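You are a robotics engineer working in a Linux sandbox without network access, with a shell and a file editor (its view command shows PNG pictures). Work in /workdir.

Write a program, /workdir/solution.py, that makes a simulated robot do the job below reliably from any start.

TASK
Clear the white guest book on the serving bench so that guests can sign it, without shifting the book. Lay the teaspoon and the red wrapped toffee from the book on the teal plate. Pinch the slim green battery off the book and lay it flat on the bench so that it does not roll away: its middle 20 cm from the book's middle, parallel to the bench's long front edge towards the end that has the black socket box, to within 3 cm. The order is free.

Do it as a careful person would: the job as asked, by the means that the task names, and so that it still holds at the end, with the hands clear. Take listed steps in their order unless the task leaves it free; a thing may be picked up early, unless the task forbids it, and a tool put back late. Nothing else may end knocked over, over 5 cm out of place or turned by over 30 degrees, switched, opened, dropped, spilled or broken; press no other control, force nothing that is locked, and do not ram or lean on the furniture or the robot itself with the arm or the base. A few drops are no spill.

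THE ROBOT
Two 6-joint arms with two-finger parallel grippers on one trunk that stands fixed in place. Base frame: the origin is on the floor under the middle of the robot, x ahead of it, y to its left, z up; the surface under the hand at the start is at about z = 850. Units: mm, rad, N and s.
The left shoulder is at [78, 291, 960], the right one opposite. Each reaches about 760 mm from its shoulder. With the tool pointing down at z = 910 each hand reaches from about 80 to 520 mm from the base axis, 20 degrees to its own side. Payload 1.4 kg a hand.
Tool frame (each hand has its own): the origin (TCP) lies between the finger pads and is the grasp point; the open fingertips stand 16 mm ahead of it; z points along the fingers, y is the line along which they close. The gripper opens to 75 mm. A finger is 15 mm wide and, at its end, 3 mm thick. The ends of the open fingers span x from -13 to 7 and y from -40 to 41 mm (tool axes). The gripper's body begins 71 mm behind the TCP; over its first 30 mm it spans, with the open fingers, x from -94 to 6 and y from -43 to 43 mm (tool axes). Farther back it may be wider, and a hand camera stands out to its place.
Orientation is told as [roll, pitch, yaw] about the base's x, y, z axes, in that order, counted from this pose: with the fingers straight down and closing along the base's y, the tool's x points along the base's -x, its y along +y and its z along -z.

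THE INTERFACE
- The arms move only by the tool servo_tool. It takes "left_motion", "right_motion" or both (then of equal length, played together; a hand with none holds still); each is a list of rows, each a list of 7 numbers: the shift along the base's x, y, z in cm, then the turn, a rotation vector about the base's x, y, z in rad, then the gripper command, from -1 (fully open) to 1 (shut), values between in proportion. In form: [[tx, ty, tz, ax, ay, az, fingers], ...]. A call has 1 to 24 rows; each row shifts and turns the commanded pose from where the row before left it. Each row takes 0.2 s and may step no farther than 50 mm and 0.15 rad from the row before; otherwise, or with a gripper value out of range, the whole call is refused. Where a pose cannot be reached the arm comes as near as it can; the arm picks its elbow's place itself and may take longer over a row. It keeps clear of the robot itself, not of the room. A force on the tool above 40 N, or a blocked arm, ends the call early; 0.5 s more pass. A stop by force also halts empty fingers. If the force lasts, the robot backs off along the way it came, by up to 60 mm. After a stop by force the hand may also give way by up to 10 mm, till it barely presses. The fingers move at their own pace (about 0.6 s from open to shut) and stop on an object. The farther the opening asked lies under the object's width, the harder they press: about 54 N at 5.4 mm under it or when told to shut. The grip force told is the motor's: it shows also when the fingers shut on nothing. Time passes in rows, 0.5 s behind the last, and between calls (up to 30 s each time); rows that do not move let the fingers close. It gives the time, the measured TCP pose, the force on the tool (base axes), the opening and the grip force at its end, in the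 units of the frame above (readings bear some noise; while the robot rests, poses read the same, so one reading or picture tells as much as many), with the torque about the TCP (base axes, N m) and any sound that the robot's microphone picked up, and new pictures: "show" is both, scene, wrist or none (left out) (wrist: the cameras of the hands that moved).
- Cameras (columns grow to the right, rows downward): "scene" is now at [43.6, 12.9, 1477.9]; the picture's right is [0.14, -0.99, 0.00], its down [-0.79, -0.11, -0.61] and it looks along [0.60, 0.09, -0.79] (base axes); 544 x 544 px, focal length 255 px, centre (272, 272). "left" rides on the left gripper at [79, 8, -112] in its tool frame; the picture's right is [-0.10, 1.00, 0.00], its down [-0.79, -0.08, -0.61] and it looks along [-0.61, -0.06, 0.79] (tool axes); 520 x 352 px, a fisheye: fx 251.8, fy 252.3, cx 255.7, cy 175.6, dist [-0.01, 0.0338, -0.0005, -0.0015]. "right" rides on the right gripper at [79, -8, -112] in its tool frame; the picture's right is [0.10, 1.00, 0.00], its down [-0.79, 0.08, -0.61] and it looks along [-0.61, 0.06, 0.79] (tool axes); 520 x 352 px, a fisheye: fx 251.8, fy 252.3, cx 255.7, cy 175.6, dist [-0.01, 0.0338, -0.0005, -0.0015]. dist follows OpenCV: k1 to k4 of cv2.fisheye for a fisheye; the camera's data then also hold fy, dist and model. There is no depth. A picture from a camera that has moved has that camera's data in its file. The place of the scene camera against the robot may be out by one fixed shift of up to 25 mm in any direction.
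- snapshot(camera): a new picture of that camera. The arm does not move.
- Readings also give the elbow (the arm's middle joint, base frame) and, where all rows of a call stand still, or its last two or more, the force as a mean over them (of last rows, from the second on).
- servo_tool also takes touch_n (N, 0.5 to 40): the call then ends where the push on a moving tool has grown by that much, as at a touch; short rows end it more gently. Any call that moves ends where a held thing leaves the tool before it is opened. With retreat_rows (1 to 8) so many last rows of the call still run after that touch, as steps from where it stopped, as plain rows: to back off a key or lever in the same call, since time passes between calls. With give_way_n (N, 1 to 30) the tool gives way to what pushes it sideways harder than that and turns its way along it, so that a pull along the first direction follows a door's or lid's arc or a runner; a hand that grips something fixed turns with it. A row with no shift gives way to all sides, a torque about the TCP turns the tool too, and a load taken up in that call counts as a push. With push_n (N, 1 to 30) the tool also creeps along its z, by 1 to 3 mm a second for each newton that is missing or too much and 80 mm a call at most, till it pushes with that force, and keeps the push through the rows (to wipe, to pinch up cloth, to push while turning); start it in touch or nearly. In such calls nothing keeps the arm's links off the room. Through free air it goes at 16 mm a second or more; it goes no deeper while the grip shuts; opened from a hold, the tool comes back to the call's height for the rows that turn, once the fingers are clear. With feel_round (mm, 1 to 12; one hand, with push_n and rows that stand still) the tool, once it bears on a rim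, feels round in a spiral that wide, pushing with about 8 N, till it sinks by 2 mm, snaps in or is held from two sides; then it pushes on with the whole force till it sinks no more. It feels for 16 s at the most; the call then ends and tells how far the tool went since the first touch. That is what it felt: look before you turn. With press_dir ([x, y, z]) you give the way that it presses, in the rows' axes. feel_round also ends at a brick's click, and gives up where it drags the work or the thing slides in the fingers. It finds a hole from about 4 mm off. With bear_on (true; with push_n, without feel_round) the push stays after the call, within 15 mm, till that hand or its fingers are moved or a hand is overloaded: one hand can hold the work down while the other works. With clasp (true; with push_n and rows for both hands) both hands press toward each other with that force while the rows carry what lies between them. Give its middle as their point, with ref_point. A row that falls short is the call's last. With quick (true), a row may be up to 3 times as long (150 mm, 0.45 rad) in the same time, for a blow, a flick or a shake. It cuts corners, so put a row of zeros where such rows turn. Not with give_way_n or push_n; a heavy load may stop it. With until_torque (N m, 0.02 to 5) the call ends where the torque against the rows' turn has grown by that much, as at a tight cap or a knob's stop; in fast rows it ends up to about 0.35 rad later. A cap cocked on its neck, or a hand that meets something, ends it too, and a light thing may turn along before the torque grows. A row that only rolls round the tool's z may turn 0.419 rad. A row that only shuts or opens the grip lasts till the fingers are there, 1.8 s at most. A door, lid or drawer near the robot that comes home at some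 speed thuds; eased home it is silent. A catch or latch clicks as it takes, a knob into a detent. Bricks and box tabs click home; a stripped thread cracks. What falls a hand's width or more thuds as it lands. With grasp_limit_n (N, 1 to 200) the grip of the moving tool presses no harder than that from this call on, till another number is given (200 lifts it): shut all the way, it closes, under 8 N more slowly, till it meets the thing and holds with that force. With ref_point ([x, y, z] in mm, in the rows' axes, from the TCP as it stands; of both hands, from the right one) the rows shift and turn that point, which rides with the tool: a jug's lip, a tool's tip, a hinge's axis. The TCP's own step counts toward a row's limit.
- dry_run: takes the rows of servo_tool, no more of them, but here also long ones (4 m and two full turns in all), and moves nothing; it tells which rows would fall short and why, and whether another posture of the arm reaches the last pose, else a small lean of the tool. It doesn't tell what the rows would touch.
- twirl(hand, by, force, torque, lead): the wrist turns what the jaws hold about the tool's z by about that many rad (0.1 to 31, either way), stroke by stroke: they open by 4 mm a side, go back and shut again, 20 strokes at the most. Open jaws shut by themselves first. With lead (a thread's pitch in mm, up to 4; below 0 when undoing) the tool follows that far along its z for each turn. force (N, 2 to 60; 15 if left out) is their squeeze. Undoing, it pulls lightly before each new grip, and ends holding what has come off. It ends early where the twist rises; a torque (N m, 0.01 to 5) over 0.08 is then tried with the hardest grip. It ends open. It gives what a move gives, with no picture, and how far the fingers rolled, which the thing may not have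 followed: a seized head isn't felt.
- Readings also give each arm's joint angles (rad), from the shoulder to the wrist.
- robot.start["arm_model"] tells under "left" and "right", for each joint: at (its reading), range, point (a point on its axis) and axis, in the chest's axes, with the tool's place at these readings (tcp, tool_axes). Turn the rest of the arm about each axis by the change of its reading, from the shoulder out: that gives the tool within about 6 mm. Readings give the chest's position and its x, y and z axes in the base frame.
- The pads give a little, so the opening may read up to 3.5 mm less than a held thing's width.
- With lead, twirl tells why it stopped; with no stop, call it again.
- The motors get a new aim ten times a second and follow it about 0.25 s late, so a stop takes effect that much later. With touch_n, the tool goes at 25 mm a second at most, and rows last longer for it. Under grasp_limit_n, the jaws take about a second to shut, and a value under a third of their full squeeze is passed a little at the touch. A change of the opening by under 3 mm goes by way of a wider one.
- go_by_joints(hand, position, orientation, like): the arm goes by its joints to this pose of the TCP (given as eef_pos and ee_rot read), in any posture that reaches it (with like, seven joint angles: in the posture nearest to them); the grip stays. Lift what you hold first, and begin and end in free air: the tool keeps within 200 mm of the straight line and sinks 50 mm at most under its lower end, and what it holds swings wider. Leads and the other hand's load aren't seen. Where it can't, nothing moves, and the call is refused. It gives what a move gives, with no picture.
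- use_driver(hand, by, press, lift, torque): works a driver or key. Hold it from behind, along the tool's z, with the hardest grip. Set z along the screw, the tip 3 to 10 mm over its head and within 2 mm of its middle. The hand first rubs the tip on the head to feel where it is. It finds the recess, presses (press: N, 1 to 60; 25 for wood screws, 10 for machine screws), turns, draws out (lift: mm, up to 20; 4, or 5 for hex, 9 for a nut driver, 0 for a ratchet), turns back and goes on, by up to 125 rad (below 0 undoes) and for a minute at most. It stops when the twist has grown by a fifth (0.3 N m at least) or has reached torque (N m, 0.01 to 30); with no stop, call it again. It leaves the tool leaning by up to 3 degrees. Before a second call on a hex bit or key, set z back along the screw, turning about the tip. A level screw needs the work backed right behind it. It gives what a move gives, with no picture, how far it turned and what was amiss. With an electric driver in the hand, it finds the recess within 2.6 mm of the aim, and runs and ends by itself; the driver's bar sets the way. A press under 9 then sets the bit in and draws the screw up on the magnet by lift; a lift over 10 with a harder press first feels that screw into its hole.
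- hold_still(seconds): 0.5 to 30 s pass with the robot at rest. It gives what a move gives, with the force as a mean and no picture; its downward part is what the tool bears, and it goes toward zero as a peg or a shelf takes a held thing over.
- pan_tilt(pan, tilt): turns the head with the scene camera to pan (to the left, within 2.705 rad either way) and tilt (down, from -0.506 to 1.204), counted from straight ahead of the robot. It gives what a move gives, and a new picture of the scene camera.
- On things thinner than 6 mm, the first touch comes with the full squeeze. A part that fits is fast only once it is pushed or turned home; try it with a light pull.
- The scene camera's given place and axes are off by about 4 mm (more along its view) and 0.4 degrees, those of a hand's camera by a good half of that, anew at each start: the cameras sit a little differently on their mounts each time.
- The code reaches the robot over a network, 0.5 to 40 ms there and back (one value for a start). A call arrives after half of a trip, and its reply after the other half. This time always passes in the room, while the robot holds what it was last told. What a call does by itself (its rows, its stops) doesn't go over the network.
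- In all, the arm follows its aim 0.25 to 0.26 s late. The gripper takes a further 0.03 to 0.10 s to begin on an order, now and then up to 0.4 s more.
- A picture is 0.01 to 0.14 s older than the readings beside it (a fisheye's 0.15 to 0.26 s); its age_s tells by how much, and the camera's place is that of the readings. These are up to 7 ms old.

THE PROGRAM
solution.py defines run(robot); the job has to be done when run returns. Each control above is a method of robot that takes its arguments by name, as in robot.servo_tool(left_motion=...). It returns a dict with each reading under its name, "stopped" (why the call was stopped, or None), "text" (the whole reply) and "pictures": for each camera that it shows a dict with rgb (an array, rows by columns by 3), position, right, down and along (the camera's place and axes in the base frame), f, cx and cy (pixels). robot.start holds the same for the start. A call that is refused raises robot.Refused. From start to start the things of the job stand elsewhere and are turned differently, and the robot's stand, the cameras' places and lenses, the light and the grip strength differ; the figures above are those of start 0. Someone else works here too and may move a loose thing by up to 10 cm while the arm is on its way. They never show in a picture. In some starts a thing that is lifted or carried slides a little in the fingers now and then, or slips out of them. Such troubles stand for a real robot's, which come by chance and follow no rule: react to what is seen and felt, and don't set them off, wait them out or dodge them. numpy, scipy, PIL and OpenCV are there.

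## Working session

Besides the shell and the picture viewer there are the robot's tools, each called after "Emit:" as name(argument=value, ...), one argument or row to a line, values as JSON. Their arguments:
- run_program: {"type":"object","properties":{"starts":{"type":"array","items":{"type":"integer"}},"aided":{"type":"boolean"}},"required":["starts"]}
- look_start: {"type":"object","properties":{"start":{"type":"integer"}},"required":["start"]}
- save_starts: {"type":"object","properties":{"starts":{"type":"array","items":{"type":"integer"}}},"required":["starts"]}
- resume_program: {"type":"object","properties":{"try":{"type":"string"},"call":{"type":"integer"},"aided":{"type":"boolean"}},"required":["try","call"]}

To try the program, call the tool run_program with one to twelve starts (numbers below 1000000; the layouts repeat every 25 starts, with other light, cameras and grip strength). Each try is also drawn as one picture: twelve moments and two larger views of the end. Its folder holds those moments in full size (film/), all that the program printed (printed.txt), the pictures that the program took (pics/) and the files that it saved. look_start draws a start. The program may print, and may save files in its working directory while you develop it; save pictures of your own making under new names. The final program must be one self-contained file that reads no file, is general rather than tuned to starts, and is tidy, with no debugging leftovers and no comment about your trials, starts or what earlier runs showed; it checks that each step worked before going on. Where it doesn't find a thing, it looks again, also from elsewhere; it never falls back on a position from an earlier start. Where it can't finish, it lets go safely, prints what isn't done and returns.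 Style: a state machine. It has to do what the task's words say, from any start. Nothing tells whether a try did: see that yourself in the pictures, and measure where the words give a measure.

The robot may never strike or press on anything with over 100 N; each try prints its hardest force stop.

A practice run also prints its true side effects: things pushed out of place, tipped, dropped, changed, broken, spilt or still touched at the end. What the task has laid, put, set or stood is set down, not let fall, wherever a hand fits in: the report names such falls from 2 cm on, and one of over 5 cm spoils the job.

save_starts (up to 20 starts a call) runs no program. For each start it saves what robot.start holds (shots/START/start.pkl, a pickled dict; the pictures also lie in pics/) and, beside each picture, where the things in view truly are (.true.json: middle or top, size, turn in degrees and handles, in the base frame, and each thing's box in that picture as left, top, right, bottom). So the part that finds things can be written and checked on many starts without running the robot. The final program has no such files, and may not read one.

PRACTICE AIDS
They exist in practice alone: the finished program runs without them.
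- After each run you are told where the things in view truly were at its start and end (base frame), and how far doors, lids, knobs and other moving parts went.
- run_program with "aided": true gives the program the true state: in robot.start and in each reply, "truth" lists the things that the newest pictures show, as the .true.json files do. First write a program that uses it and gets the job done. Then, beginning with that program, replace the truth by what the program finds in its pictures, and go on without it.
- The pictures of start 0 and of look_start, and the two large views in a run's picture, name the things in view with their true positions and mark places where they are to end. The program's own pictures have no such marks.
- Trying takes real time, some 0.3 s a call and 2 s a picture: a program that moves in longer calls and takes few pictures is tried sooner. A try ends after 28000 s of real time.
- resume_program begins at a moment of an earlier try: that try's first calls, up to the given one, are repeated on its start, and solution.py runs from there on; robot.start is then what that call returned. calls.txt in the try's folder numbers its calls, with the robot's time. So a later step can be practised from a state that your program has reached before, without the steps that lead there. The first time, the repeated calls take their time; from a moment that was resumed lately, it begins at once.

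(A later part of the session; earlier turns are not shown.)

```bash
cd /workdir && ls && wc -l src/* && cat build.sh && cat src/a_head.py src/d_plan.py
```

```text
build.sh
edit.py
fing.py
fing2.py
fo.py
jan.py
jan2.py
jan3.py
jan4.py
jan5.py
kin.py
mont.py
ov.py
pics
plot.py
probe_head.py
runs
shots
so.py
solution.py
src
src_v17
start0
summ.py
t_align.py
t_cap.py
t_carry.py
t_carry2.py
t_dbg.py
t_fit.py
t_m2.py
t_mount.py
t_plan.py
t_plate.py
t_roll.py
t_rough.py
t_scene.py
t_score.py
tl.py
tr.py
vis0.py
  168 src/a_head.py
  441 src/b_see.py
  217 src/c_arm.py
  174 src/d_plan.py
  295 src/e_job.py
   20 src/x_drop.py
   17 src/x_level.py
   28 src/x_spoon.py
   20 src/x_sysid.py
   70 src/z_debug.py
 1450 total
#!/bin/bash
cd /workdir; cat src/a_head.py src/b_see.py src/c_arm.py src/d_plan.py src/e_job.py > solution.py
for f in "$@"; do cat src/$f.py >> solution.py; done
python3 -c "import solution" && wc -l solution.py
"""Clear the guest book: teaspoon and toffee onto the plate, battery onto the bench.

The head camera maps the bench. Each hand camera then finds its own true pose from the
outlines of book and plate, which takes out the sag and play of the arm, and guides the
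pinch. Things are carried low and set down by touch. Units: mm, rad, N.
"""
from dataclasses import dataclass, replace
from enum import Enum, auto
from operator import itemgetter

import cv2
import numpy as np
from scipy.ndimage import map_coordinates
from scipy.optimize import least_squares
from scipy.spatial.transform import Rotation

BENCH_Z = 850.0
BOOK_SIZE = np.array([155.0, 205.0])
BOOK_Z = BENCH_Z + 11
PLATE_RADIUS = 99.5
PLATE_FLAT_RADIUS = 63.0
PLATE_FLOOR_Z = BENCH_Z + 6
PLATE_RIM_Z = BENCH_Z + 20
BATTERY_OFFSET = 200.0
SOCKET_SIDE = -1        # the socket box is fixed at the bench's right end, seen from its front

FULL_GAP = 75.0
TOOL_DOWN = np.diag([-1.0, 1.0, -1.0])
UP = np.array([0.0, 0.0, 1.0])
# Sections of a finger from its tip back: tool z, least and greatest tool x, thickness.
FINGER = np.array([[16.7, -8, 7, 2.7], [-13, -26, 6.5, 8.6], [-50, -52, 6.5, 22], [-66, -66, 6.5, 27]])


@dataclass(frozen=True, eq=False)
class Kind:
    """A thing as a row of stations: place along it, half width, middle height, half height."""
    name: str
    stations: np.ndarray
    coloured_from: int      # the first station of the part that has the thing's colour
    feet: tuple             # the two places along it on which it rests
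    pinches: tuple          # places along it to pinch at, the best first
    least_gap: float        # the fingers read less than this when they hold nothing
    least_score: float      # a poorer match with a picture isn't the thing
    leeway: float           # how far the closing fingers may push it aside


SPOON = Kind("teaspoon", np.array([
    [-70, 2, 3, 1], [-66, 4.6, 2.5, 1], [-52, 4.7, 1.5, 1], [-19, 3, 7, 1], [12, 1.8, 12.5, 1],
    [22, 2, 12.5, 1], [26, 7, 11.5, 1], [35, 12.5, 11, 1], [46, 14.5, 10.5, 1], [58, 12, 10, 1],
    [66, 7, 10, 1], [70, 1, 10, 1]]), 0, (-55, 46), (10, 4, -2, -10, -19, -28, 44), 1.2, 0.3, 0.4)
TOFFEE = Kind("toffee", np.array([
    [-15, 5, 6, 4], [-10, 2.5, 6, 2], [-8, 7.5, 6, 6], [8, 7.5, 6, 6], [10, 2.5, 6, 2],
    [15, 5, 6, 4]]), 0, (-7, 7), (0, -4, 4), 4.0, 0.17, 2.2)
BATTERY = Kind("battery", np.array([
    [-25, 7.2, 7.2, 7.2], [-11, 7.2, 7.2, 7.2], [25, 7.2, 7.2, 7.2]]), 1, (-20, 20),
    (0, -6, 6, -12, 12, -18, 18), 6.0, 0.17, 2.2)
KINDS = (BATTERY, SPOON, TOFFEE)


def heading(angle):
    return np.array([np.cos(angle), np.sin(angle)])


def turn2(angle):
    return np.array([[np.cos(angle), -np.sin(angle)], [np.sin(angle), np.cos(angle)]])


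def wrap(angle, period=2 * np.pi):
    return (angle + period / 2) % period - period / 2


def rotation(vector):
    return cv2.Rodrigues(np.asarray(vector, float))[0]


def rotation_vector(matrix):
    return Rotation.from_matrix(matrix).as_rotvec()


def tool_axes(tilt, yaw):
    """Fingers closing level, leaning forward by tilt in the direction yaw."""
    return rotation(yaw * UP) @ rotation([0, -tilt, 0]) @ TOOL_DOWN


def at_height(xy, z):
    xy = np.asarray(xy, float)
    return np.concatenate([xy, np.broadcast_to(z, xy.shape[:-1])[..., None]], -1)


def ramp(value, low, high):
    return np.clip((value - low) / (high - low), 0, 1)


def distance(a, b):
    return np.linalg.norm(np.subtract(a, b), axis=-1)


def outside_book(xy, book, book_yaw):
    """How far the points lie outside the book's outline; below 0 inside."""
    return (np.abs((xy - book) @ turn2(book_yaw)) - BOOK_SIZE / 2).max(-1)


@dataclass
class Thing:
    kind: Kind
    xy: np.ndarray
    yaw: float
    z: float                # the height of what it lies on, under its middle
    slope: float = 0.0      # how that rises along it

    def point(self, along):
        return self.xy + np.multiply.outer(along, heading(self.yaw))

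    def ground(self, along):
        return self.z + self.slope * np.asarray(along)


class Layout:
    """What is known of the bench top."""

    def __init__(self, book, book_yaw, plate):
        self.book, self.book_yaw, self.plate = book, book_yaw, plate
        self.edge_yaw = None        # the direction square to the front edge, into the bench
        self.edge_offset = None
        self.things = {}

    def behind_edge(self, xy):
        return xy @ heading(self.edge_yaw) - self.edge_offset

    def surface(self, xy):
        """The height of bench, book or plate at the points."""
        radius = distance(xy, self.plate)
        dish = np.interp(radius, [PLATE_FLAT_RADIUS, PLATE_RADIUS], [PLATE_FLOOR_Z, PLATE_RIM_Z])
        rest = np.where(outside_book(xy, self.book, self.book_yaw) < 0, BOOK_Z, BENCH_Z)
        return np.where(radius < PLATE_RADIUS, dish, rest)

    def laid(self, kind, xy, yaw):
        """A thing as it would rest at this place."""
        thing = Thing(kind, xy, yaw, float(self.surface(xy)))
        if kind is SPOON:
            thing.slope, thing.z = np.polyfit(kind.feet, self.surface(thing.point(kind.feet)), 1)
        return thing

    def top(self, xy, leave_out):
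        """The height of whatever stands at the points, but for the thing of one kind."""
        height = self.surface(xy)
        for thing in self.things.values():
            if thing.kind is not leave_out:
                along, wide, middle, high = thing.kind.stations.T
                local = (xy - thing.xy) @ turn2(thing.yaw)
                s = local[..., 0]
                inside = np.abs(local[..., 1]) < np.interp(s, along, wide, -1, -1)
                tall = thing.ground(s) + np.interp(s, along, middle + high)
                height = np.where(inside, np.maximum(height, tall), height)
        return height

    def battery_goal(self):
        return self.book + BATTERY_OFFSET * heading(self.edge_yaw + SOCKET_SIDE * np.pi / 2)

    def in_place(self, kind):
        thing = self.things.get(kind)
        if thing is None:
            return False
        if kind is BATTERY:
            return distance(thing.xy, self.battery_goal()) < 20
        return distance(thing.point(kind.feet), self.plate).max() < PLATE_FLAT_RADIUS + 8


# ---------------------------------------------------------------- planning

PAD = np.array([0.0, 0.0, 9.5])     # the middle of what the pads cover of a low thing, in the tool
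CAMERA = np.array([79.0, 0.0, -112.0])
TIP = np.array([FINGER[0, 2], 0, FINGER[0, 0]])     # the lowest corner of a leaning finger
READY_HEIGHT = 22.0
TILTS = np.radians([25, 29, 33, 37, 41, 44, 47, 50])
cheapest = itemgetter(0)


@dataclass
class Grip:
    """A way to pinch a thing: where along it, the hand's yaw against it, opening and tilt."""
    along: float
    aside: float
    yaw: float
    opening: float
    clearance: float        # how high the fingertips stay over what the thing lies on
    tilt: float = 0.0

    def tips(self, thing):
        """The point under the pads' middle, at the height of the fingertips."""
        point = thing.point(self.along) + self.aside * heading(thing.yaw + np.pi / 2)
        return at_height(point, thing.ground(self.along) + self.clearance)

    def pose(self, thing):
        tool = tool_axes(self.tilt, thing.yaw + self.yaw)
        return self.tips(thing) - at_height((tool @ PAD)[:2], (tool @ TIP)[2]), tool


@dataclass
class Transfer:
    arm: Arm
    grip: Grip
    goal: Thing
    goal_tilt: float
    cost: float


def crowding(layout, thing, grip):
    """How near the fingers come to anything else while they sink and close: 0 is free, 1 a hit."""
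    tips = grip.tips(thing)
    for margin, verdict in ((0, 1.0), (2, 0.5), (4, 0.2), (8, 0.05)):
        ahead = np.linspace(-25 - margin, 9 + margin, 14)
        aside = np.linspace(-1, 1, 41) * (grip.opening / 2 + 4 + margin)
        swept = tips[:2] + np.stack(np.meshgrid(ahead, aside), -1) @ turn2(thing.yaw + grip.yaw).T
        underside = tips[2] + 1.2 * np.maximum(-9 - margin - ahead, 0)
        if np.any(layout.top(swept, thing.kind) > underside + 0.4 * margin):
            return verdict
    return 0.0


def grips(layout, thing):
    """The least crowded grip for each yaw of the hand, with its cost, the best first."""
    kind, options = thing.kind, []
    along, wide, middle, high = kind.stations.T

    def clearances(place):
        height = np.interp(place, along, middle)
        usual = min(0.55 * height, 5.5)
        return [(2 * (more - usual), more) for more in (usual, 5.8, 8.8) if usual <= more < height]

    for yaw in (0, np.pi):
        for slant in (0,) if kind is SPOON else (0, -0.25, 0.25):
            options.append([(rank + (22 - spare) / 4 + 30 * abs(slant) + extra,
                             Grip(place, 0, yaw + slant, 2 * np.interp(place, along, wide) + spare, clearance))
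                            for rank, place in enumerate(kind.pinches)
                            for spare in (22, 15, 9) for extra, clearance in clearances(place)])
        if kind is not SPOON:
            options.append([(15 + abs(aside) + extra,
                             Grip(0, aside, yaw + np.pi / 2, 2 * along[-1] + 16, clearance))
                            for aside in (0, -3, 3, -6, 6) for extra, clearance in clearances(0)])
    bests = []
    for choices in options:
        best = (100, None)
        for cost, grip in sorted(choices, key=cheapest):
            if cost < best[0]:
                best = min(best, (cost + 100 * crowding(layout, thing, grip), grip), key=cheapest)
        bests.append(best)
    return sorted((best for best in bests if best[1]), key=cheapest)


def hover(tcp):
    """The point over a grip from which the hand first looks."""
    return at_height(tcp[:2], max(tcp[2] + 36, BOOK_Z + 56))


def workable(layout, arm, thing, grip):
    """Whether the arm reaches the grip and the way down to it, with its camera clear."""
    tcp, tool = grip.pose(thing)
    camera = tcp + tool @ CAMERA
    under_camera = layout.top(camera[:2] + 22 * CIRCLE[::6], thing.kind).max()
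    return camera[2] - 24 > under_camera and arm.reaches(hover(tcp), tool) and arm.reaches(tcp, tool)


def elbow_room(layout, thing):
    """The least distance from a thing's middle line to that of any other."""
    def line(some):
        return some.point(np.linspace(*some.kind.stations[[0, -1], 0], 15))
    return min([distance(line(thing)[:, None], line(other)).min()
                for other in layout.things.values() if other.kind is not thing.kind], default=np.inf)


def final_places(layout, kind, yaw):
    """Where the thing may end, lying at this yaw, with a cost each."""
    if kind is BATTERY:
        spots = layout.battery_goal() + np.vstack([[0, 0], 12 * CIRCLE[::12]])
        places = [Thing(kind, spot, yaw, BENCH_Z) for spot in spots]
        return [(distance(place.xy, spots[0]) / 4, place) for place in places
                if elbow_room(layout, place) > 22 and layout.surface(place.xy) == BENCH_Z]
    aside = heading(yaw + np.pi / 2)
    if kind is SPOON:
        middle = layout.plate + 6 * heading(yaw)
        spots = [(abs(shift) / 5, middle + shift * aside) for shift in (0, -15, 15, -30, 30)]
    else:
        spots = [(0, layout.plate + 46 * way) for way in CIRCLE[::6]] + [(2, layout.plate)]
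    places = [(cost, Thing(kind, spot, yaw, PLATE_FLOOR_Z)) for cost, spot in spots]
    return [(cost + max(0, 44 - elbow_room(layout, place)) / 2, place) for cost, place in places
            if elbow_room(layout, place) > 26]


def relay_places(layout, thing, yaw):
    """Level, free places before the robot where the other hand can take the thing over."""
    places = []
    for spot in np.mgrid[380:620:20, -120:140:20].reshape(2, -1).T.astype(float):
        place = Thing(thing.kind, spot, yaw, float(layout.surface(spot)))
        ends = place.point(thing.kind.stations[[0, -1], 0] * 0.8)
        around = np.vstack([ends, spot + 30 * CIRCLE[::6]])
        if (np.all(layout.surface(around) == place.z) and layout.behind_edge(around).min() > 30
                and elbow_room(layout, place) > 35 and distance(spot, thing.xy) > 40):
            places.append((40 + (spot[0] + abs(spot[1])) / 20, place))
    return places


def plan_goal(layout, arm, thing, grip, relay):
    """The best place and tilt to set the thing down at with this grip, with its cost, or None."""
    tilt = min(grip.tilt, max(TILTS[3], grip.tilt - 0.2)) if thing.kind is TOFFEE else grip.tilt
    target = layout.battery_goal() if thing.kind is BATTERY else layout.plate
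    outward = np.arctan2(*(target - arm.shoulder)[::-1])
    square = layout.edge_yaw if thing.kind is BATTERY else outward
    options = []
    for extra, yaw in ((0, thing.yaw), (3, square - grip.yaw)):
        places = relay_places(layout, thing, yaw) if relay else final_places(layout, thing.kind, yaw)
        twist = abs(wrap(yaw + grip.yaw - square))
        options += [(cost + extra + 6 * twist ** 2 + distance(place.xy, thing.xy) / 100, place)
                    for cost, place in places]
    for cost, place in sorted(options, key=cheapest)[:6]:
        if workable(layout, arm, place, replace(grip, tilt=tilt)):
            return place, tilt, cost
    return None


def plan_transfer(layout, arms, thing):
    """Chooses arm, grip and goal for a thing: straight to its place if possible. Or None."""
    options = grips(layout, thing)
    for relay in (False, True):
        best = None
        for arm in arms:
            outward = np.arctan2(*(thing.xy - arm.shoulder)[::-1])
            for cost, grip in options:
                twist = abs(wrap(thing.yaw + grip.yaw - outward))
                for tilt in TILTS if twist < 2.0 else ():
                    so_far = cost + 3 * twist + 25 * (tilt - TILTS[0])
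                    if best and so_far > best.cost:
                        break
                    tilted = replace(grip, tilt=tilt)
                    goal = workable(layout, arm, thing, tilted) and plan_goal(layout, arm, thing, tilted, relay)
                    if goal and (not best or so_far + goal[2] < best.cost):
                        best = Transfer(arm, tilted, goal[0], goal[1], so_far + goal[2])
        if best:
            return best
    return None
```

```bash
cd /workdir && cat src/e_job.py
```

```text
# ---------------------------------------------------------------- the job

class State(Enum):
    SURVEY = auto()
    SEARCH = auto()
    CHOOSE = auto()
    APPROACH = auto()
    STRADDLE = auto()
    PINCH = auto()
    CARRY = auto()
    SET_DOWN = auto()
    RELEASE = auto()
    LEVEL = auto()
    RECOVER = auto()
    FINISH = auto()
    END = auto()


class Job:
    HEAD_POSES = ((0.1, 0.95), (-0.2, 0.85), (0.35, 1.05), (0.0, 0.7))
    MOST_ATTEMPTS = 6
    GRIP_FORCE = 25.0

    def __init__(self, robot):
        self.robot = robot
        self.arms = [Arm(robot, side) for side in ("left", "right")]
        self.layout = None
        self.attempts = dict.fromkeys(KINDS, 0)
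        self.kind = self.transfer = None
        self.held_at = None         # the point under the held thing's middle, in the tool
        self.laid = set()           # the kinds that were last set down, not dropped
        self.phantoms = []          # things that the head showed where a hand then found none
        self.troubles = 0

    def run(self):
        state = State.SURVEY
        while state is not State.END:
            try:
                state = getattr(self, state.name.lower())()
            except (Interrupted, self.robot.Refused) as trouble:
                print(f"{state.name.lower()}: {trouble}")
                self.troubles += 1
                state = State.END if state is State.FINISH else State.RECOVER
        left = [kind.name for kind in KINDS if not (self.layout and self.layout.in_place(kind))]
        print("Not done: " + ", ".join(left) if left else "Done: the book is clear and all things are in place.")

    @property
    def arm(self):
        return self.transfer.arm

    @property
    def thing(self):
        return self.layout.things[self.kind]

    def holding(self):
        return self.held_at is not None and self.arm.gap > self.kind.least_gap

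    def done(self, kind):
        return kind in self.laid and self.layout.in_place(kind)

    def look(self, arm):
        """Takes a hand picture and corrects the hand's error and the plate's place from it."""
        view = arm.view()
        fit = locate_hand(view, self.layout, arm.error, arm.error_known)
        if fit.sound() and distance(fit.state[:3], 0) < 45:
            arm.error, arm.error_known = fit.state[:6], True
            if fit.on_plate >= 22:
                self.layout.plate = fit.state[9:]
        view.correct(arm.error)
        return view

    def track(self, view, spot, kinds):
        """Updates the things near a spot from a hand's view. Returns the kinds that it shows."""
        layout, shown = self.layout, []
        for kind, known in list(layout.things.items()):
            if kind in kinds and distance(known.xy, spot) < 130:
                thing, score = settle_thing(view, layout, known)
                if score < (0.5 if kind is SPOON else 0.35):
                    found = find_thing(view, layout, kind, known.xy, 130 + kind.stations[-1, 0])
                    thing, score = max((thing, score), found, key=itemgetter(1))
                if score > kind.least_score:
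                    layout.things[kind] = thing
                    shown.append(kind)
        return shown

    def sight(self, must_show=True):
        """Looks at the thing to be pinched and its neighbours. Returns how far it has shifted."""
        before, view = self.thing, self.look(self.arm)
        if not self.arm.error_known:
            raise Interrupted("the book isn't where it was")
        if self.kind not in self.track(view, before.xy, KINDS) and must_show:
            self.phantoms.append(before)
            raise Interrupted(f"the {self.kind.name} isn't where it was")
        return distance(self.thing.xy, before.xy)

    def missing(self):
        return [kind for kind in KINDS if kind not in self.layout.things]

    def survey(self):
        """With both hands out of the way, maps the bench; turns the head for what is missing."""
        for arm in self.arms:
            arm.park()
        self.layout = None
        for pan, tilt in self.HEAD_POSES:
            layout = map_bench(self.robot.pan_tilt(pan=pan, tilt=tilt)["pictures"]["scene"])
            if layout is None:
                continue
            self.layout, seen = self.layout or layout, layout.things
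            layout.things = {}
            for kind in set(seen) & set(self.missing()):
                thing = replace(seen[kind], xy=seen[kind].xy + self.layout.book - layout.book)
                if not any(ghost.kind is kind and distance(ghost.xy, thing.xy) < 10 for ghost in self.phantoms):
                    self.layout.things[kind] = thing
            if not self.missing():
                return State.CHOOSE
        return State.SEARCH if self.layout else State.FINISH

    def search(self):
        """Looks from close by, with the hand cameras, for things that the head doesn't show."""
        layout = self.layout
        for spot in (layout.book, layout.plate, layout.battery_goal()):
            arm = min(self.arms, key=lambda arm: distance(arm.shoulder, spot))
            outward = np.arctan2(*(spot - arm.shoulder)[::-1])
            arm.move(at_height(spot - 40 * heading(outward), BOOK_Z + 100), tool_axes(TILTS[2], outward))
            view = self.look(arm)
            for kind in self.missing():
                thing, score = find_thing(view, layout, kind, spot, 200)
                if score > kind.least_score + 0.1:
                    layout.things[kind] = thing
            arm.park()
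            if not self.missing():
                break
        return State.CHOOSE

    def choose(self):
        """Takes the first thing that is out of place and can be got at."""
        transfers = []
        for kind in KINDS:
            if kind in self.layout.things and not self.done(kind) and self.attempts[kind] < self.MOST_ATTEMPTS:
                transfer = plan_transfer(self.layout, self.arms, self.layout.things[kind])
                if transfer:
                    transfers.append(transfer)
                    if transfer.cost < 25:
                        break
        if not transfers:
            return State.FINISH
        self.transfer = min(transfers, key=lambda transfer: transfer.cost)
        self.kind = self.transfer.goal.kind
        self.attempts[self.kind] += 1
        return State.APPROACH

    def approach(self):
        """Hovers over the thing and looks, until the thing is where the hand expects it."""
        arm = self.arm
        for _ in range(4):
            tcp, tool = self.transfer.grip.pose(self.thing)
            tcp = hover(tcp)
            if arm.parked:
                back = 60 * (arm.shoulder - tcp[:2]) / distance(arm.shoulder, tcp[:2])
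                arm.move(tcp + [*back, 35], tool, 26)
            arm.opening = self.transfer.grip.opening
            arm.move(tcp, tool, 14)
            self.sight()
            transfer = plan_transfer(self.layout, [arm], self.thing)
            if transfer is None or transfer.cost > self.transfer.cost + 30:
                raise Interrupted(f"the {self.kind.name} needs another plan")
            self.transfer = transfer
            goal, goal_tool = transfer.grip.pose(self.thing)
            if distance(goal[:2], arm.tcp[:2]) < 35 and distance(rotation_vector(goal_tool @ arm.tool.T), 0) < 0.3:
                return State.STRADDLE
        raise Interrupted(f"the {self.kind.name} doesn't keep still")

    def straddle(self):
        """Lowers the open fingers round the thing, just clear of what it lies on."""
        arm, grip = self.arm, self.transfer.grip
        arm.opening = grip.opening
        tcp, tool = grip.pose(self.thing)
        arm.move(tcp + READY_HEIGHT * UP, tool, 7)
        if self.sight() > 8:
            return State.APPROACH
        for _ in range(3):
            arm.creep(grip.pose(self.thing)[0])
            if self.sight(must_show=False) > 8:
                arm.rise_to(tcp[2] + READY_HEIGHT + 10)
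                return State.APPROACH
            if arm.near(grip.pose(self.thing)[0], 4):
                return State.PINCH
        raise Interrupted(f"the fingers don't get round the {self.kind.name}")

    def pinch(self):
        """Centres the fingers, so that closing doesn't push the thing, and shuts them."""
        arm, grip = self.arm, self.transfer.grip
        for _ in range(12):
            thing, line = self.thing, arm.tool[:, 1]
            off_centre = (at_height(thing.point(grip.along), thing.ground(grip.along) + 7) - arm.tcp) @ line
            too_high = arm.tcp[2] - grip.pose(thing)[0][2]
            if abs(off_centre) < self.kind.leeway and too_high < 2.2:
                break
            arm.shift(np.clip(off_centre, -1, 1) * line - np.clip(too_high - 1, 0, 1.5) * UP)
            self.sight(must_show=False)
        before = arm.tcp
        self.held_at = arm.tool.T @ (at_height(thing.xy, thing.ground(self.kind.feet).min()) - before)
        self.laid.discard(self.kind)
        arm.set_fingers(0, 6, grasp_limit_n=self.GRIP_FORCE)
        self.held_at -= arm.tool.T @ (arm.tcp - before) / 2
        if not self.holding():
            raise Interrupted(f"the fingers missed the {self.kind.name}")
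        return State.CARRY

    def goal_pose(self, lift):
        goal = self.transfer.goal
        tool = tool_axes(self.transfer.goal_tilt, goal.yaw + self.transfer.grip.yaw)
        return at_height(goal.xy, goal.z + lift) - tool @ self.held_at, tool

    def carry(self):
        """Carries the thing just clear of what is on the way, and checks that the goal holds."""
        arm, layout, transfer = self.arm, self.layout, self.transfer
        for _ in range(3):
            goal, start = transfer.goal, arm.tcp + arm.tool @ self.held_at
            way = np.linspace(start[:2], goal.xy, 30)[:, None, None]
            reach = self.kind.stations[-1, 0] + 15
            swept = way + np.multiply.outer(np.linspace(0, reach, 8), CIRCLE[::4])
            clear_z = layout.top(swept, self.kind).max() + 14
            arm.rise_to(arm.tcp[2] + clear_z - start[2], 5)
            arm.move(*self.goal_pose(clear_z - goal.z), 13)
            if not self.holding():
                raise Interrupted(f"the {self.kind.name} has slipped out")
            plate = layout.plate
            self.track(self.look(arm), goal.xy, set(KINDS) - {self.kind})
            if goal.z == PLATE_FLOOR_Z:
                goal.xy = goal.xy + layout.plate - plate
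            if elbow_room(layout, goal) < 21 or layout.surface(goal.xy) != goal.z:
                plan = plan_goal(layout, arm, goal, transfer.grip, False) \
                    or plan_goal(layout, arm, goal, transfer.grip, True)
                if plan is None:
                    break
                transfer.goal, transfer.goal_tilt, _ = plan
            if distance(self.goal_pose(0)[0][:2], arm.tcp[:2]) < 20:
                return State.SET_DOWN
        raise Interrupted(f"the place for the {self.kind.name} isn't free")

    def set_down(self):
        self.arm.move(*self.goal_pose(17), 6)
        if not self.arm.touch_down(self.goal_pose(0)[0]):
            raise Interrupted(f"nothing bears the {self.kind.name}")
        self.layout.things[self.kind] = self.transfer.goal
        return State.RELEASE

    def release(self):
        """Opens a little while easing off, lets the thing come to rest between the fingers, and rises."""
        arm = self.arm
        self.held_at = None
        self.laid.add(self.kind)
        width = arm.gap
        for spare, rows in ((5, 6), (14, 3)):
            arm.opening = min(width + spare, FULL_GAP)
            arm.shift(3 * UP, rows)
        arm.rise_to(arm.tcp[2] + 25, 4)
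        plate_done = self.kind is not BATTERY and self.done(SPOON) and self.done(TOFFEE)
        return State.LEVEL if plate_done else State.SURVEY

    def level(self):
        """Presses the spoon's handle lightly, since a spoon can come to rest rolled on its bowl."""
        arm, tool = self.arm, self.arm.tool
        if SPOON in self.track(self.look(arm), self.layout.plate, [SPOON]):
            spoon, foot = self.layout.things[SPOON], SPOON.feet[0]
            tcp = at_height(spoon.point(foot), spoon.ground(foot) + 1.5) - tool @ TIP
            arm.opening = 3
            arm.move(tcp + 25 * UP, tool, 8)
            self.look(arm)
            arm.touch_down(tcp)
            arm.rise_to(arm.tcp[2] + 25, 4)
        return State.SURVEY

    def recover(self):
        """Lets go safely of whatever is held, and starts again from a fresh look."""
        if self.troubles > 14:
            return State.FINISH
        if self.transfer and self.arm.opening == 0:
            if self.holding():
                under = self.arm.tcp + self.arm.tool @ self.held_at
                self.arm.touch_down(self.arm.tcp + (self.layout.surface(under[:2]) - under[2]) * UP)
                return State.RELEASE
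            self.held_at = None
            self.arm.set_fingers(self.transfer.grip.opening, 3)
        return State.SURVEY

    def finish(self):
        for arm in self.arms:
            arm.park()
        return State.END


def run(robot):
    Job(robot).run()
```

```bash
cd /workdir && cat src/b_see.py
```

```text
# ---------------------------------------------------------------- seeing

class View:
    """A picture whose camera pose can be corrected by a shift and a turn about a pivot."""

    def __init__(self, picture, pivot=None):
        self.picture = picture
        self.rgb = picture["rgb"].astype(np.float32)
        self.read_origin = np.array(picture["position"], float)
        self.read_axes = np.array([picture[k] for k in ("right", "down", "along")], float).T
        self.pivot = self.read_origin.copy() if pivot is None else pivot
        self.clear = np.ones(self.rgb.shape[:2], np.float32)
        self.correct(np.zeros(6))

    def correct(self, error):
        turn = rotation(error[3:6])
        self.origin = self.pivot + error[:3] + turn @ (self.read_origin - self.pivot)
        self.axes = turn @ self.read_axes

    def pixels(self, in_camera):
        pic = self.picture
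        x, y, z = np.moveaxis(in_camera, -1, 0)
        if pic.get("model") == "fisheye":
            radius = np.hypot(x, y) + 1e-9
            angle = np.minimum(np.arctan2(radius, z), 1.5)
            scale = angle * np.polyval([*pic["dist"][::-1], 1], angle ** 2) / radius
        else:
            scale = 1 / np.maximum(z, 1e-3)
        return np.stack([pic["cx"] - 0.5 + pic["f"] * scale * x,
                         pic["cy"] - 0.5 + pic.get("fy", pic["f"]) * scale * y], -1)

    def project(self, points):
        return self.pixels((points - self.origin) @ self.axes)


class HandView(View):
    """A hand camera's picture, with the gripper masked out."""

    def __init__(self, picture, tcp, tool, gap, mount, mount_axes):
        super().__init__(picture, tcp)
        self.gap, self.mount, self.mount_axes = gap, mount, mount_axes
        self.read_origin, self.read_axes = tcp + tool @ mount, tool @ mount_axes
        self.correct(np.zeros(6))
        rows, columns = np.indices(self.clear.shape)
        hidden = np.hypot(columns - picture["cx"], rows - picture["cy"]) > 1.04 * picture["f"]
        hidden = (hidden | (rows > picture["cy"] + 0.25 * picture["f"])).astype(np.uint8)
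        for side in (-1, 1):
            fill_sections(hidden, self.tool_pixels(self.finger(side)))
        self.clear = 1 - cv2.dilate(hidden, np.ones((9, 9), np.uint8)).astype(np.float32)

    def tool_pixels(self, points, shift=0):
        return self.pixels((points - self.mount - shift) @ self.mount_axes)

    def finger(self, side):
        return np.array([[[x, side * (self.gap / 2 + y), z] for x in (far, near) for y in (0, thick)]
                         for z, far, near, thick in FINGER])

    def fitted_mount(self):
        """Where the camera truly sits on the hand, told by the fingertips' outlines, or None."""
        points, tangents, insides = [], [], []
        for side in (-1, 1):
            (far, _, inner, outer), (_, _, _, outer_back) = self.finger(side)[:2]
            for first, last, parts in ((inner, far, np.linspace(0.15, 0.4, 3)),
                                       (outer, outer_back, np.linspace(0.1, 0.7, 8)),
                                       (inner, outer, [0.4, 0.5, 0.6])):
                points += [first + part * (last - first) for part in parts]
                tangents += [(last - first) / distance(last, first)] * len(parts)
                insides += [(inner + outer_back) / 2] * len(parts)
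        points, tangents, insides = map(np.array, (points, tangents, insides))
        darkness, shift = -np.log(self.rgb.mean(2) + 60), np.zeros(3)
        for reach in (6, 3, 2):
            pixels = self.tool_pixels(points, shift)
            outward = image_normals(self.tool_pixels(points + tangents, shift) - pixels,
                                    pixels - self.tool_pixels(insides, shift))
            found, drop = find_edges([(darkness, pixels)], outward, reach)

            def misses(shift):
                return ((self.tool_pixels(points, shift) - found) * outward).sum(1)

            shift = least_squares(lambda shift: np.r_[softened(misses(shift)[drop > 0.2] / (reach / 5)),
                                                      shift / 2], shift).x
        agrees = (drop > 0.2) & (np.abs(misses(shift)) < 1)
        return self.mount + shift if agrees.reshape(2, -1).mean(1).min() > 0.8 else None


def image_normals(tangents, outward):
    normals = tangents[:, ::-1] * [1, -1] / (distance(tangents, 0)[:, None] + 1e-9)
    return normals * np.sign((normals * outward).sum(1))[:, None]


def find_edges(layers, outward, reach):
    """Where images drop most along each normal, and by how much; 0 where they are hidden.

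    Each layer is an image and the pixels of an edge expected in it; all are matched together.
    Returns the pixels of the first layer's edge.
    """
    steps, pixels = np.arange(-reach - 1.5, reach + 1.51, 0.25), layers[0][1]
    profile = sum(map_coordinates(image, (starts[:, None] + steps[:, None] * outward[:, None]).T[::-1],
                                  order=1, cval=np.nan).T for image, starts in layers)
    drop = np.nan_to_num(profile[:, :-12] - profile[:, 12:])
    near_peak = np.abs(np.arange(drop.shape[1]) - drop.argmax(1)[:, None]) <= 6
    weight = np.maximum(drop - 0.7 * drop.max(1, keepdims=True), 0) * near_peak + 1e-9
    found = pixels + ((weight @ steps[6:-6]) / weight.sum(1))[:, None] * outward
    return found, drop.max(1) * np.isfinite(profile[:, np.abs(steps) <= 3.5]).all(1)


def softened(misses):
    """Residuals in which outliers count little."""
    return np.sign(misses) * np.sqrt(np.log1p(misses ** 2))


def fill_sections(image, sections, value=1):
    """Draws the body spanned by each pair of neighbouring sections, given in pixels."""
    fixed = np.round(np.clip(sections, -4000, 4000) * 16).astype(np.int32)
    for first, second in zip(fixed, fixed[1:]):
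        cv2.fillConvexPoly(image, cv2.convexHull(np.vstack([first, second])), value, cv2.LINE_8, 4)


def whiteness(rgb):
    red, green, blue = np.moveaxis(rgb + 5, -1, 0)
    return ramp(blue / red, 0.68, 0.85) * ramp(green / red, 1.4, 1.25) * ramp(np.minimum(red, green), 55, 90)


def tealness(rgb):
    red, green, blue = np.moveaxis(rgb + 5, -1, 0)
    return ramp(np.minimum(green, blue) / red, 1.25, 1.5) * ramp(green, 35, 60)


class TopView:
    """A picture redrawn as seen from straight above, on a level plane."""

    def __init__(self, view, middle, half_size, z, step):
        self.view, self.z, self.step = view, z, step
        self.corner = np.subtract(middle, half_size)
        counts = (2 * np.broadcast_to(half_size, 2) / step).astype(int) + 1
        self.xy = self.corner + step * np.stack(np.meshgrid(*map(np.arange, counts)), -1)
        pixels = view.project(at_height(self.xy, z)).astype(np.float32)
        self.rgb = cv2.remap(view.rgb, pixels, None, cv2.INTER_LINEAR)
        self.clear = (cv2.remap(view.clear, pixels, None, cv2.INTER_LINEAR) > 0.99).astype(np.float32)

    def cells(self, points):
        """Where points of any height show in the top."""
        rays = points - self.view.origin
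        hits = self.view.origin + rays * (self.z - self.view.origin[2]) / np.minimum(rays[..., 2:], -1)
        return (hits[..., :2] - self.corner) / self.step

    def likeness(self, kind):
        """From 0 to 1, how far each cell stands out from its ground in a thing's colour."""
        red, green, blue = np.moveaxis(self.rgb, -1, 0)
        if kind is TOFFEE:
            return self.standing_out((red - green) / (red + green + 10), 0.55)
        if kind is BATTERY:
            other = np.maximum(red, blue)
            return self.standing_out((green - other) / (green + other + 10), 0.2)
        bright = self.rgb.max(2)
        ground = -self.ground(-bright)
        dark = np.clip((ground - bright) / (0.7 * ground + 10), 0, 1)
        greyness = (red - green) / (red + green + 10)
        on_teal = self.ground(greyness)
        grey = ramp(on_teal, -0.15, -0.25) * np.clip((on_teal - greyness) / (0.75 * on_teal - 1e-3), 0, 1)
        coloured = np.maximum(ramp(greyness, 0.1, 0.5) * self.likeness(TOFFEE), self.likeness(BATTERY))
        return np.maximum(dark, grey) * ramp(coloured, 0.6, 0.35)

    def ground(self, feature):
        size = int(42 / self.step) | 1
        kernel = np.ones((size, size), np.uint8)
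        smooth = cv2.blur(feature, (3, 3))
        lowest = cv2.erode(np.where(self.clear > 0, smooth, np.float32(1e3)), kernel)
        return np.minimum(cv2.dilate(np.where(lowest < 1e3, lowest, np.float32(-255)), kernel), 1)

    def standing_out(self, feature, pure):
        ground = self.ground(feature)
        return np.clip((feature - ground) / np.maximum(pure - ground, 0.6 * pure), 0, 1)

    def search(self, likeness, outline, yaws, rim, allowed=None):
        """The best place and yaw for a flat shape, filled and with an empty rim round it."""
        reach = int((np.abs(outline).max() * 1.3 + rim) / self.step)
        evidence = (likeness - 0.3) * self.clear
        rim_kernel = cv2.getStructuringElement(cv2.MORPH_ELLIPSE, (2 * int(rim / self.step) + 1,) * 2)
        best = (-np.inf, None, None)
        for yaw in yaws:
            shape = np.zeros((2 * reach + 1,) * 2, np.uint8)
            fill_sections(shape, outline @ turn2(yaw).T / self.step + reach)
            around = cv2.dilate(shape, rim_kernel) - shape
            stamp = (shape / shape.sum() - around / around.sum()).astype(np.float32)
            score = cv2.filter2D(evidence, -1, stamp, borderType=cv2.BORDER_CONSTANT)
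            if allowed is not None:
                score[~allowed] = -1
            _, peak, _, (column, row) = cv2.minMaxLoc(score)
            if peak > best[0]:
                best = (peak, self.xy[row, column].copy(), yaw)
        return best


BOOK_OUTLINE = np.array([[[-1, -1], [-1, 1]], [[1, -1], [1, 1]]]) * BOOK_SIZE / 2
CIRCLE = heading(np.linspace(0, 2 * np.pi, 72, endpoint=False)).T
PLATE_OUTLINE = PLATE_RADIUS * CIRCLE.reshape(2, -1, 2)


def landmark_edges(book, book_yaw, plate):
    """Points on the top edges of book and plate, their outward normals, and the edges' depths."""
    normals = np.repeat([[1, 0], [0, 1], [-1, 0], [0, -1]], 24, axis=0)
    spread = np.tile(np.linspace(-0.92, 0.92, 24), 4)[:, None]
    points = book + ((normals + spread * normals[:, ::-1]) * BOOK_SIZE / 2) @ turn2(book_yaw).T
    return (np.vstack([at_height(points, BOOK_Z), at_height(plate + PLATE_RADIUS * CIRCLE, PLATE_RIM_Z)]),
            at_height(np.vstack([normals @ turn2(book_yaw).T, CIRCLE]), 0),
            np.repeat([BOOK_Z - BENCH_Z, 0], [len(points), len(CIRCLE)]))


@dataclass
class Fit:
    """What align found, and on how many points of each outline the picture agrees."""
    state: np.ndarray
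    on_book: int
    on_plate: int
    off_book: int           # points of the book's outline that are in view but don't agree

    def support(self):
        return self.on_book + self.on_plate

    def sound(self):
        return self.support() >= 30 and self.off_book <= 5 + self.on_book / 4


def rough_align(view, guess, spread):
    """Like align, but by the white of the book and the teal of the plate: coarser, from farther off."""
    angles = np.mgrid[-1:1:0.035, -0.75:0.3:0.035].reshape(2, -1).T + 1e-3
    off_axis = distance(angles, 0)[:, None]
    rays = np.c_[angles * np.sin(off_axis) / off_axis, np.cos(off_axis)]
    pixels = view.pixels(rays).astype(np.float32)[None]
    shown = cv2.remap(view.clear, pixels, None, cv2.INTER_NEAREST)[0] > 0
    colours = cv2.remap(cv2.blur(view.rgb, (5, 5)), pixels, None, cv2.INTER_LINEAR)[0][shown]
    seen = np.r_[whiteness(colours), tealness(colours)]

    def residuals(change, blur):
        state = guess + change * spread
        view.correct(state)
        ways = rays[shown] @ view.axes.T
        ranges = np.outer([BENCH_Z, BOOK_Z, PLATE_RIM_Z] - view.origin[2], 1 / np.minimum(ways[:, 2], -0.05))
        hits = view.origin[:2] + ranges[..., None] * ways[:, :2]
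        outside = np.array([outside_book(hits[:2], state[6:8], state[8]).min(0),
                            distance(hits[2], state[9:]) - PLATE_RADIUS])
        blurs = blur * np.maximum(ranges[1], 50) ** 1.5 / 150 ** 0.5
        return np.r_[0.5 - 0.5 * np.tanh(outside / blurs).ravel() - seen, 0.7 * change]

    change = np.zeros(len(guess))
    for blur in (0.08, 0.03):
        change = least_squares(residuals, change, args=(blur,), max_nfev=15).x
    return guess + change * spread


def align(view, guess, spread, start):
    """Fits the outlines of book and plate to a picture, beginning at start.

    The unknowns are the camera's error (6), the book's place and yaw (3) and the plate's
    place (2), each held to its guess within its spread.
    """
    red, green, blue = np.where(view.clear > 0, np.moveaxis(view.rgb, -1, 0), np.nan)
    blueness = blue - red

    def edges(state):
        view.correct(state)
        return landmark_edges(state[6:8], state[8], state[9:])

    state = start
    for reach in (14, 8, 4, 3) if isinstance(view, HandView) else (5, 3):
        points, normals, depths = edges(state)
        pixels = view.project(points)
        outward = image_normals(view.project(points + np.cross(UP, normals)) - pixels,
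                                view.project(points + normals) - pixels)
        side_shown = ((view.project(points - np.outer(depths, UP)) - pixels) * outward).sum(1)
        feet = pixels + np.maximum(side_shown, 0)[:, None] * outward
        found, drop = find_edges([(green, pixels), (blueness, feet)], outward, reach)
        good = drop > 18

        def misses(change):
            points = edges(guess + change * spread)[0]
            return ((view.project(points) - found) * outward).sum(1)

        def residuals(change):
            return np.r_[softened(misses(change)[good] / max(0.6, reach / 6)), 0.7 * change]

        change = least_squares(residuals, (state - guess) / spread, max_nfev=25).x
        state = guess + change * spread
    agrees = good & (np.abs(misses(change)) < 1.3)
    on_book, on_plate = agrees[:-len(CIRCLE)].sum(), agrees[-len(CIRCLE):].sum()
    return Fit(state, on_book, on_plate, np.count_nonzero(drop[:-len(CIRCLE)]) - on_book)


def locate_hand(view, layout, error, closely):
    """Fits a hand's error and the plate's place to its picture; closely if the error is about known."""
    shift, turn = (4, 0.02) if closely else (12, 0.055)
    guess = np.r_[error, layout.book, layout.book_yaw, layout.plate]
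    spread = np.array([shift] * 3 + [turn] * 3 + [0.01, 0.01, 1e-4, 6, 6])
    fit = align(view, guess, spread, rough_align(view, guess, spread))
    if fit.on_plate < 25:
        view.correct(fit.state)
        top = TopView(view, layout.plate, 240, PLATE_RIM_Z, 2.5)
        score, plate, _ = top.search(tealness(top.rgb), PLATE_OUTLINE, [0], 15,
                                     distance(top.xy, layout.plate) < 130)
        if score > 0.45:
            guess[9:] = plate
            fit = max(fit, align(view, guess, spread, np.r_[fit.state[:9], plate]), key=Fit.support)
    return locate_hand(view, layout, error, False) if closely and not fit.sound() else fit


def body_sections(thing):
    along, wide, middle, high = thing.kind.stations.T
    ring = CIRCLE[::6] * np.c_[wide, high][:, None] + np.c_[0 * middle, middle][:, None]
    across, height = np.moveaxis(ring, -1, 0)
    return at_height(thing.point(along)[:, None] + np.multiply.outer(across, heading(thing.yaw + np.pi / 2)),
                     thing.ground(along)[:, None] + height)


def fit_thing(view, guess):
    """Moves a thing's model until it covers its image. Returns it with a score from 0 to 1."""
    kind = guess.kind
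    length = kind.stations[-1, 0]
    top = TopView(view, guess.xy, length + 45, guess.z + 6, 0.5 if isinstance(view, HandView) else 1.0)
    likeness = top.likeness(kind)
    evidence = (likeness - 0.42) * top.clear

    def placed(offset):
        return replace(guess, xy=guess.xy + turn2(guess.yaw) @ offset[:2], yaw=guess.yaw + offset[2] / length)

    def covered(thing):
        mask, sections = np.zeros(evidence.shape, np.uint8), top.cells(body_sections(thing))
        fill_sections(mask, sections[kind.coloured_from:])
        if (view.origin[:2] - thing.xy) @ heading(thing.yaw) < 0:
            fill_sections(mask, sections[:kind.coloured_from + 1], 0)
        return mask

    def merit(offset, image):
        mask = covered(placed(offset))
        return cv2.mean(image, mask)[0] * cv2.countNonZero(mask)

    offset, moves = np.zeros(3), np.vstack([np.eye(3), [[0, 0.6, 0.6], [0, 0.6, -0.6]]])
    for stride in (4, 2, 1, 0.5, 0.25):
        image = cv2.GaussianBlur(evidence, (0, 0), max(stride, 0.5) / top.step)
        best = merit(offset, image)
        for _ in range(6):
            trials = offset + stride * np.vstack([moves, -moves])
            merits = [merit(trial, image) for trial in trials]
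            if max(merits) <= best:
                break
            best, offset = max(merits), trials[np.argmax(merits)]
    thing = placed(offset)
    mask = covered(thing)
    around = cv2.dilate(mask, np.ones((2 * int(7 / top.step) + 1,) * 2, np.uint8)) - mask
    shown, shown_around = mask * top.clear > 0, around * top.clear > 0
    if shown.sum() < 0.4 * mask.sum() + 1 or not shown_around.any():
        return thing, 0.0
    if kind is BATTERY and not isinstance(view, HandView):
        thing = point_cap_backward(top, thing)
    return thing, likeness[shown].mean() - likeness[shown_around].mean()


def point_cap_backward(top, battery):
    """The green part alone doesn't tell at which end the silver cap is: looks at both."""
    cap_end, green_start, green_end = BATTERY.stations[:, 0]
    flipped = replace(battery, xy=battery.point(green_start + green_end), yaw=battery.yaw + np.pi)

    def contrast(thing):
        cap, left = thing.point(np.linspace(cap_end + 1, green_start - 4, 8)), heading(thing.yaw + np.pi / 2)
        lines = np.array([at_height(cap + aside * left, thing.z + height)
                          for aside, height in ((-14, 6), (14, 6), (-4, 9), (0, 10), (4, 9))])
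        colours = cv2.remap(top.rgb, top.cells(lines).astype(np.float32), None, cv2.INTER_LINEAR)
        return distance(colours[:2, None], colours[2:]).min(0).mean()

    return max((battery, flipped), key=contrast)


def find_thing(view, layout, kind, middle, half_size):
    """Looks for a thing on the bench top within a window. Returns the best match and its score."""
    top = TopView(view, middle, half_size, BOOK_Z + 4, 2.0)
    along, wide = kind.stations[kind.coloured_from:, :2].T
    outline = np.stack([np.c_[along, -wide], np.c_[along, wide]], 1)
    yaws = np.linspace(0, 2 * np.pi, 60, endpoint=False) if kind is SPOON else np.arange(12) * np.pi / 12
    lies_on = np.maximum(whiteness(top.rgb), tealness(top.rgb))
    lies_on = np.maximum(lies_on, (top.rgb[..., 0] > top.rgb[..., 2] + 15) & (top.rgb[..., 1] > 45))
    shown = cv2.blur(top.clear, (25, 25))
    allowed = (cv2.blur(lies_on * top.clear, (25, 25)) > 0.55 * shown) & (layout.behind_edge(top.xy) > 0)
    score, xy, yaw = top.search(top.likeness(kind), outline, yaws, 8, allowed)
    if score < 0.08:
        return None, 0.0
    if kind is not SPOON and kind in layout.things:
        known = layout.things[kind]
        if abs(wrap(yaw - known.yaw)) > np.pi / 2:
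            xy, yaw = xy + (along[0] + along[-1]) * heading(yaw), yaw + np.pi
    return settle_thing(view, layout, layout.laid(kind, xy, yaw))


def settle_thing(view, layout, guess):
    """Fits a thing, and again as long as its new place gives it another height."""
    for _ in range(3):
        thing, score = fit_thing(view, guess)
        guess = layout.laid(thing.kind, thing.xy, thing.yaw)
        if abs(guess.z - thing.z) < 1:
            break
    return thing, score


def find_front_edge(view, layout):
    """The bench's front edge is the long, straight step from dark to bright before the book."""
    depths, spread = np.arange(-330.0, -BOOK_SIZE[0] / 2 - 8), np.linspace(-330, 330, 67)
    grid = np.stack(np.meshgrid(depths, spread, indexing="ij"), -1)
    best = (15, None, None)
    for yaw in np.radians(np.arange(-30, 30.1, 0.5)):
        pixels = view.project(at_height(layout.book + grid @ turn2(yaw).T, BENCH_Z)).astype(np.float32)
        strip = cv2.remap(view.rgb, pixels, None, cv2.INTER_LINEAR)[..., 1]
        rise = np.minimum(strip[6:] - strip[:-6], 90).mean(1)
        if rise.max() > best[0]:
            best = (rise.max(), yaw, layout.book @ heading(yaw) + depths[rise.argmax() + 3])
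    return best[1:]


def map_bench(picture):
    """Finds book, plate, front edge and things in a head picture. Returns a Layout or None."""
    view = View(picture)
    top = TopView(view, (520, 0), (300, 600), BOOK_Z, 3.0)
    book_score, book, yaw = top.search(whiteness(top.rgb), BOOK_OUTLINE, np.radians(np.arange(-90, 90, 5)), 15)
    plate_score, plate, _ = top.search(tealness(top.rgb), PLATE_OUTLINE, [0], 15)
    if min(book_score, plate_score) < 0.4:
        return None
    spread = np.array([0.01, 0.01, 12, 0.004, 0.004, 0.0001, 20, 20, 0.2, 20, 20])
    guess = np.r_[np.zeros(6), book, yaw, plate]
    fit = align(view, guess, spread, guess)
    if fit.on_book < 55 or fit.on_plate < 40:
        return None
    layout = Layout(fit.state[6:8], fit.state[8], fit.state[9:])
    layout.edge_yaw, layout.edge_offset = find_front_edge(view, layout)
    if layout.edge_yaw is None:
        return None
    middle = layout.book + (130 - layout.behind_edge(layout.book)) * heading(layout.edge_yaw)
    for kind in KINDS:
        thing, score = find_thing(view, layout, kind, middle, (210, 470))
        if score > kind.least_score:
            layout.things[kind] = thing
    return layout
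```

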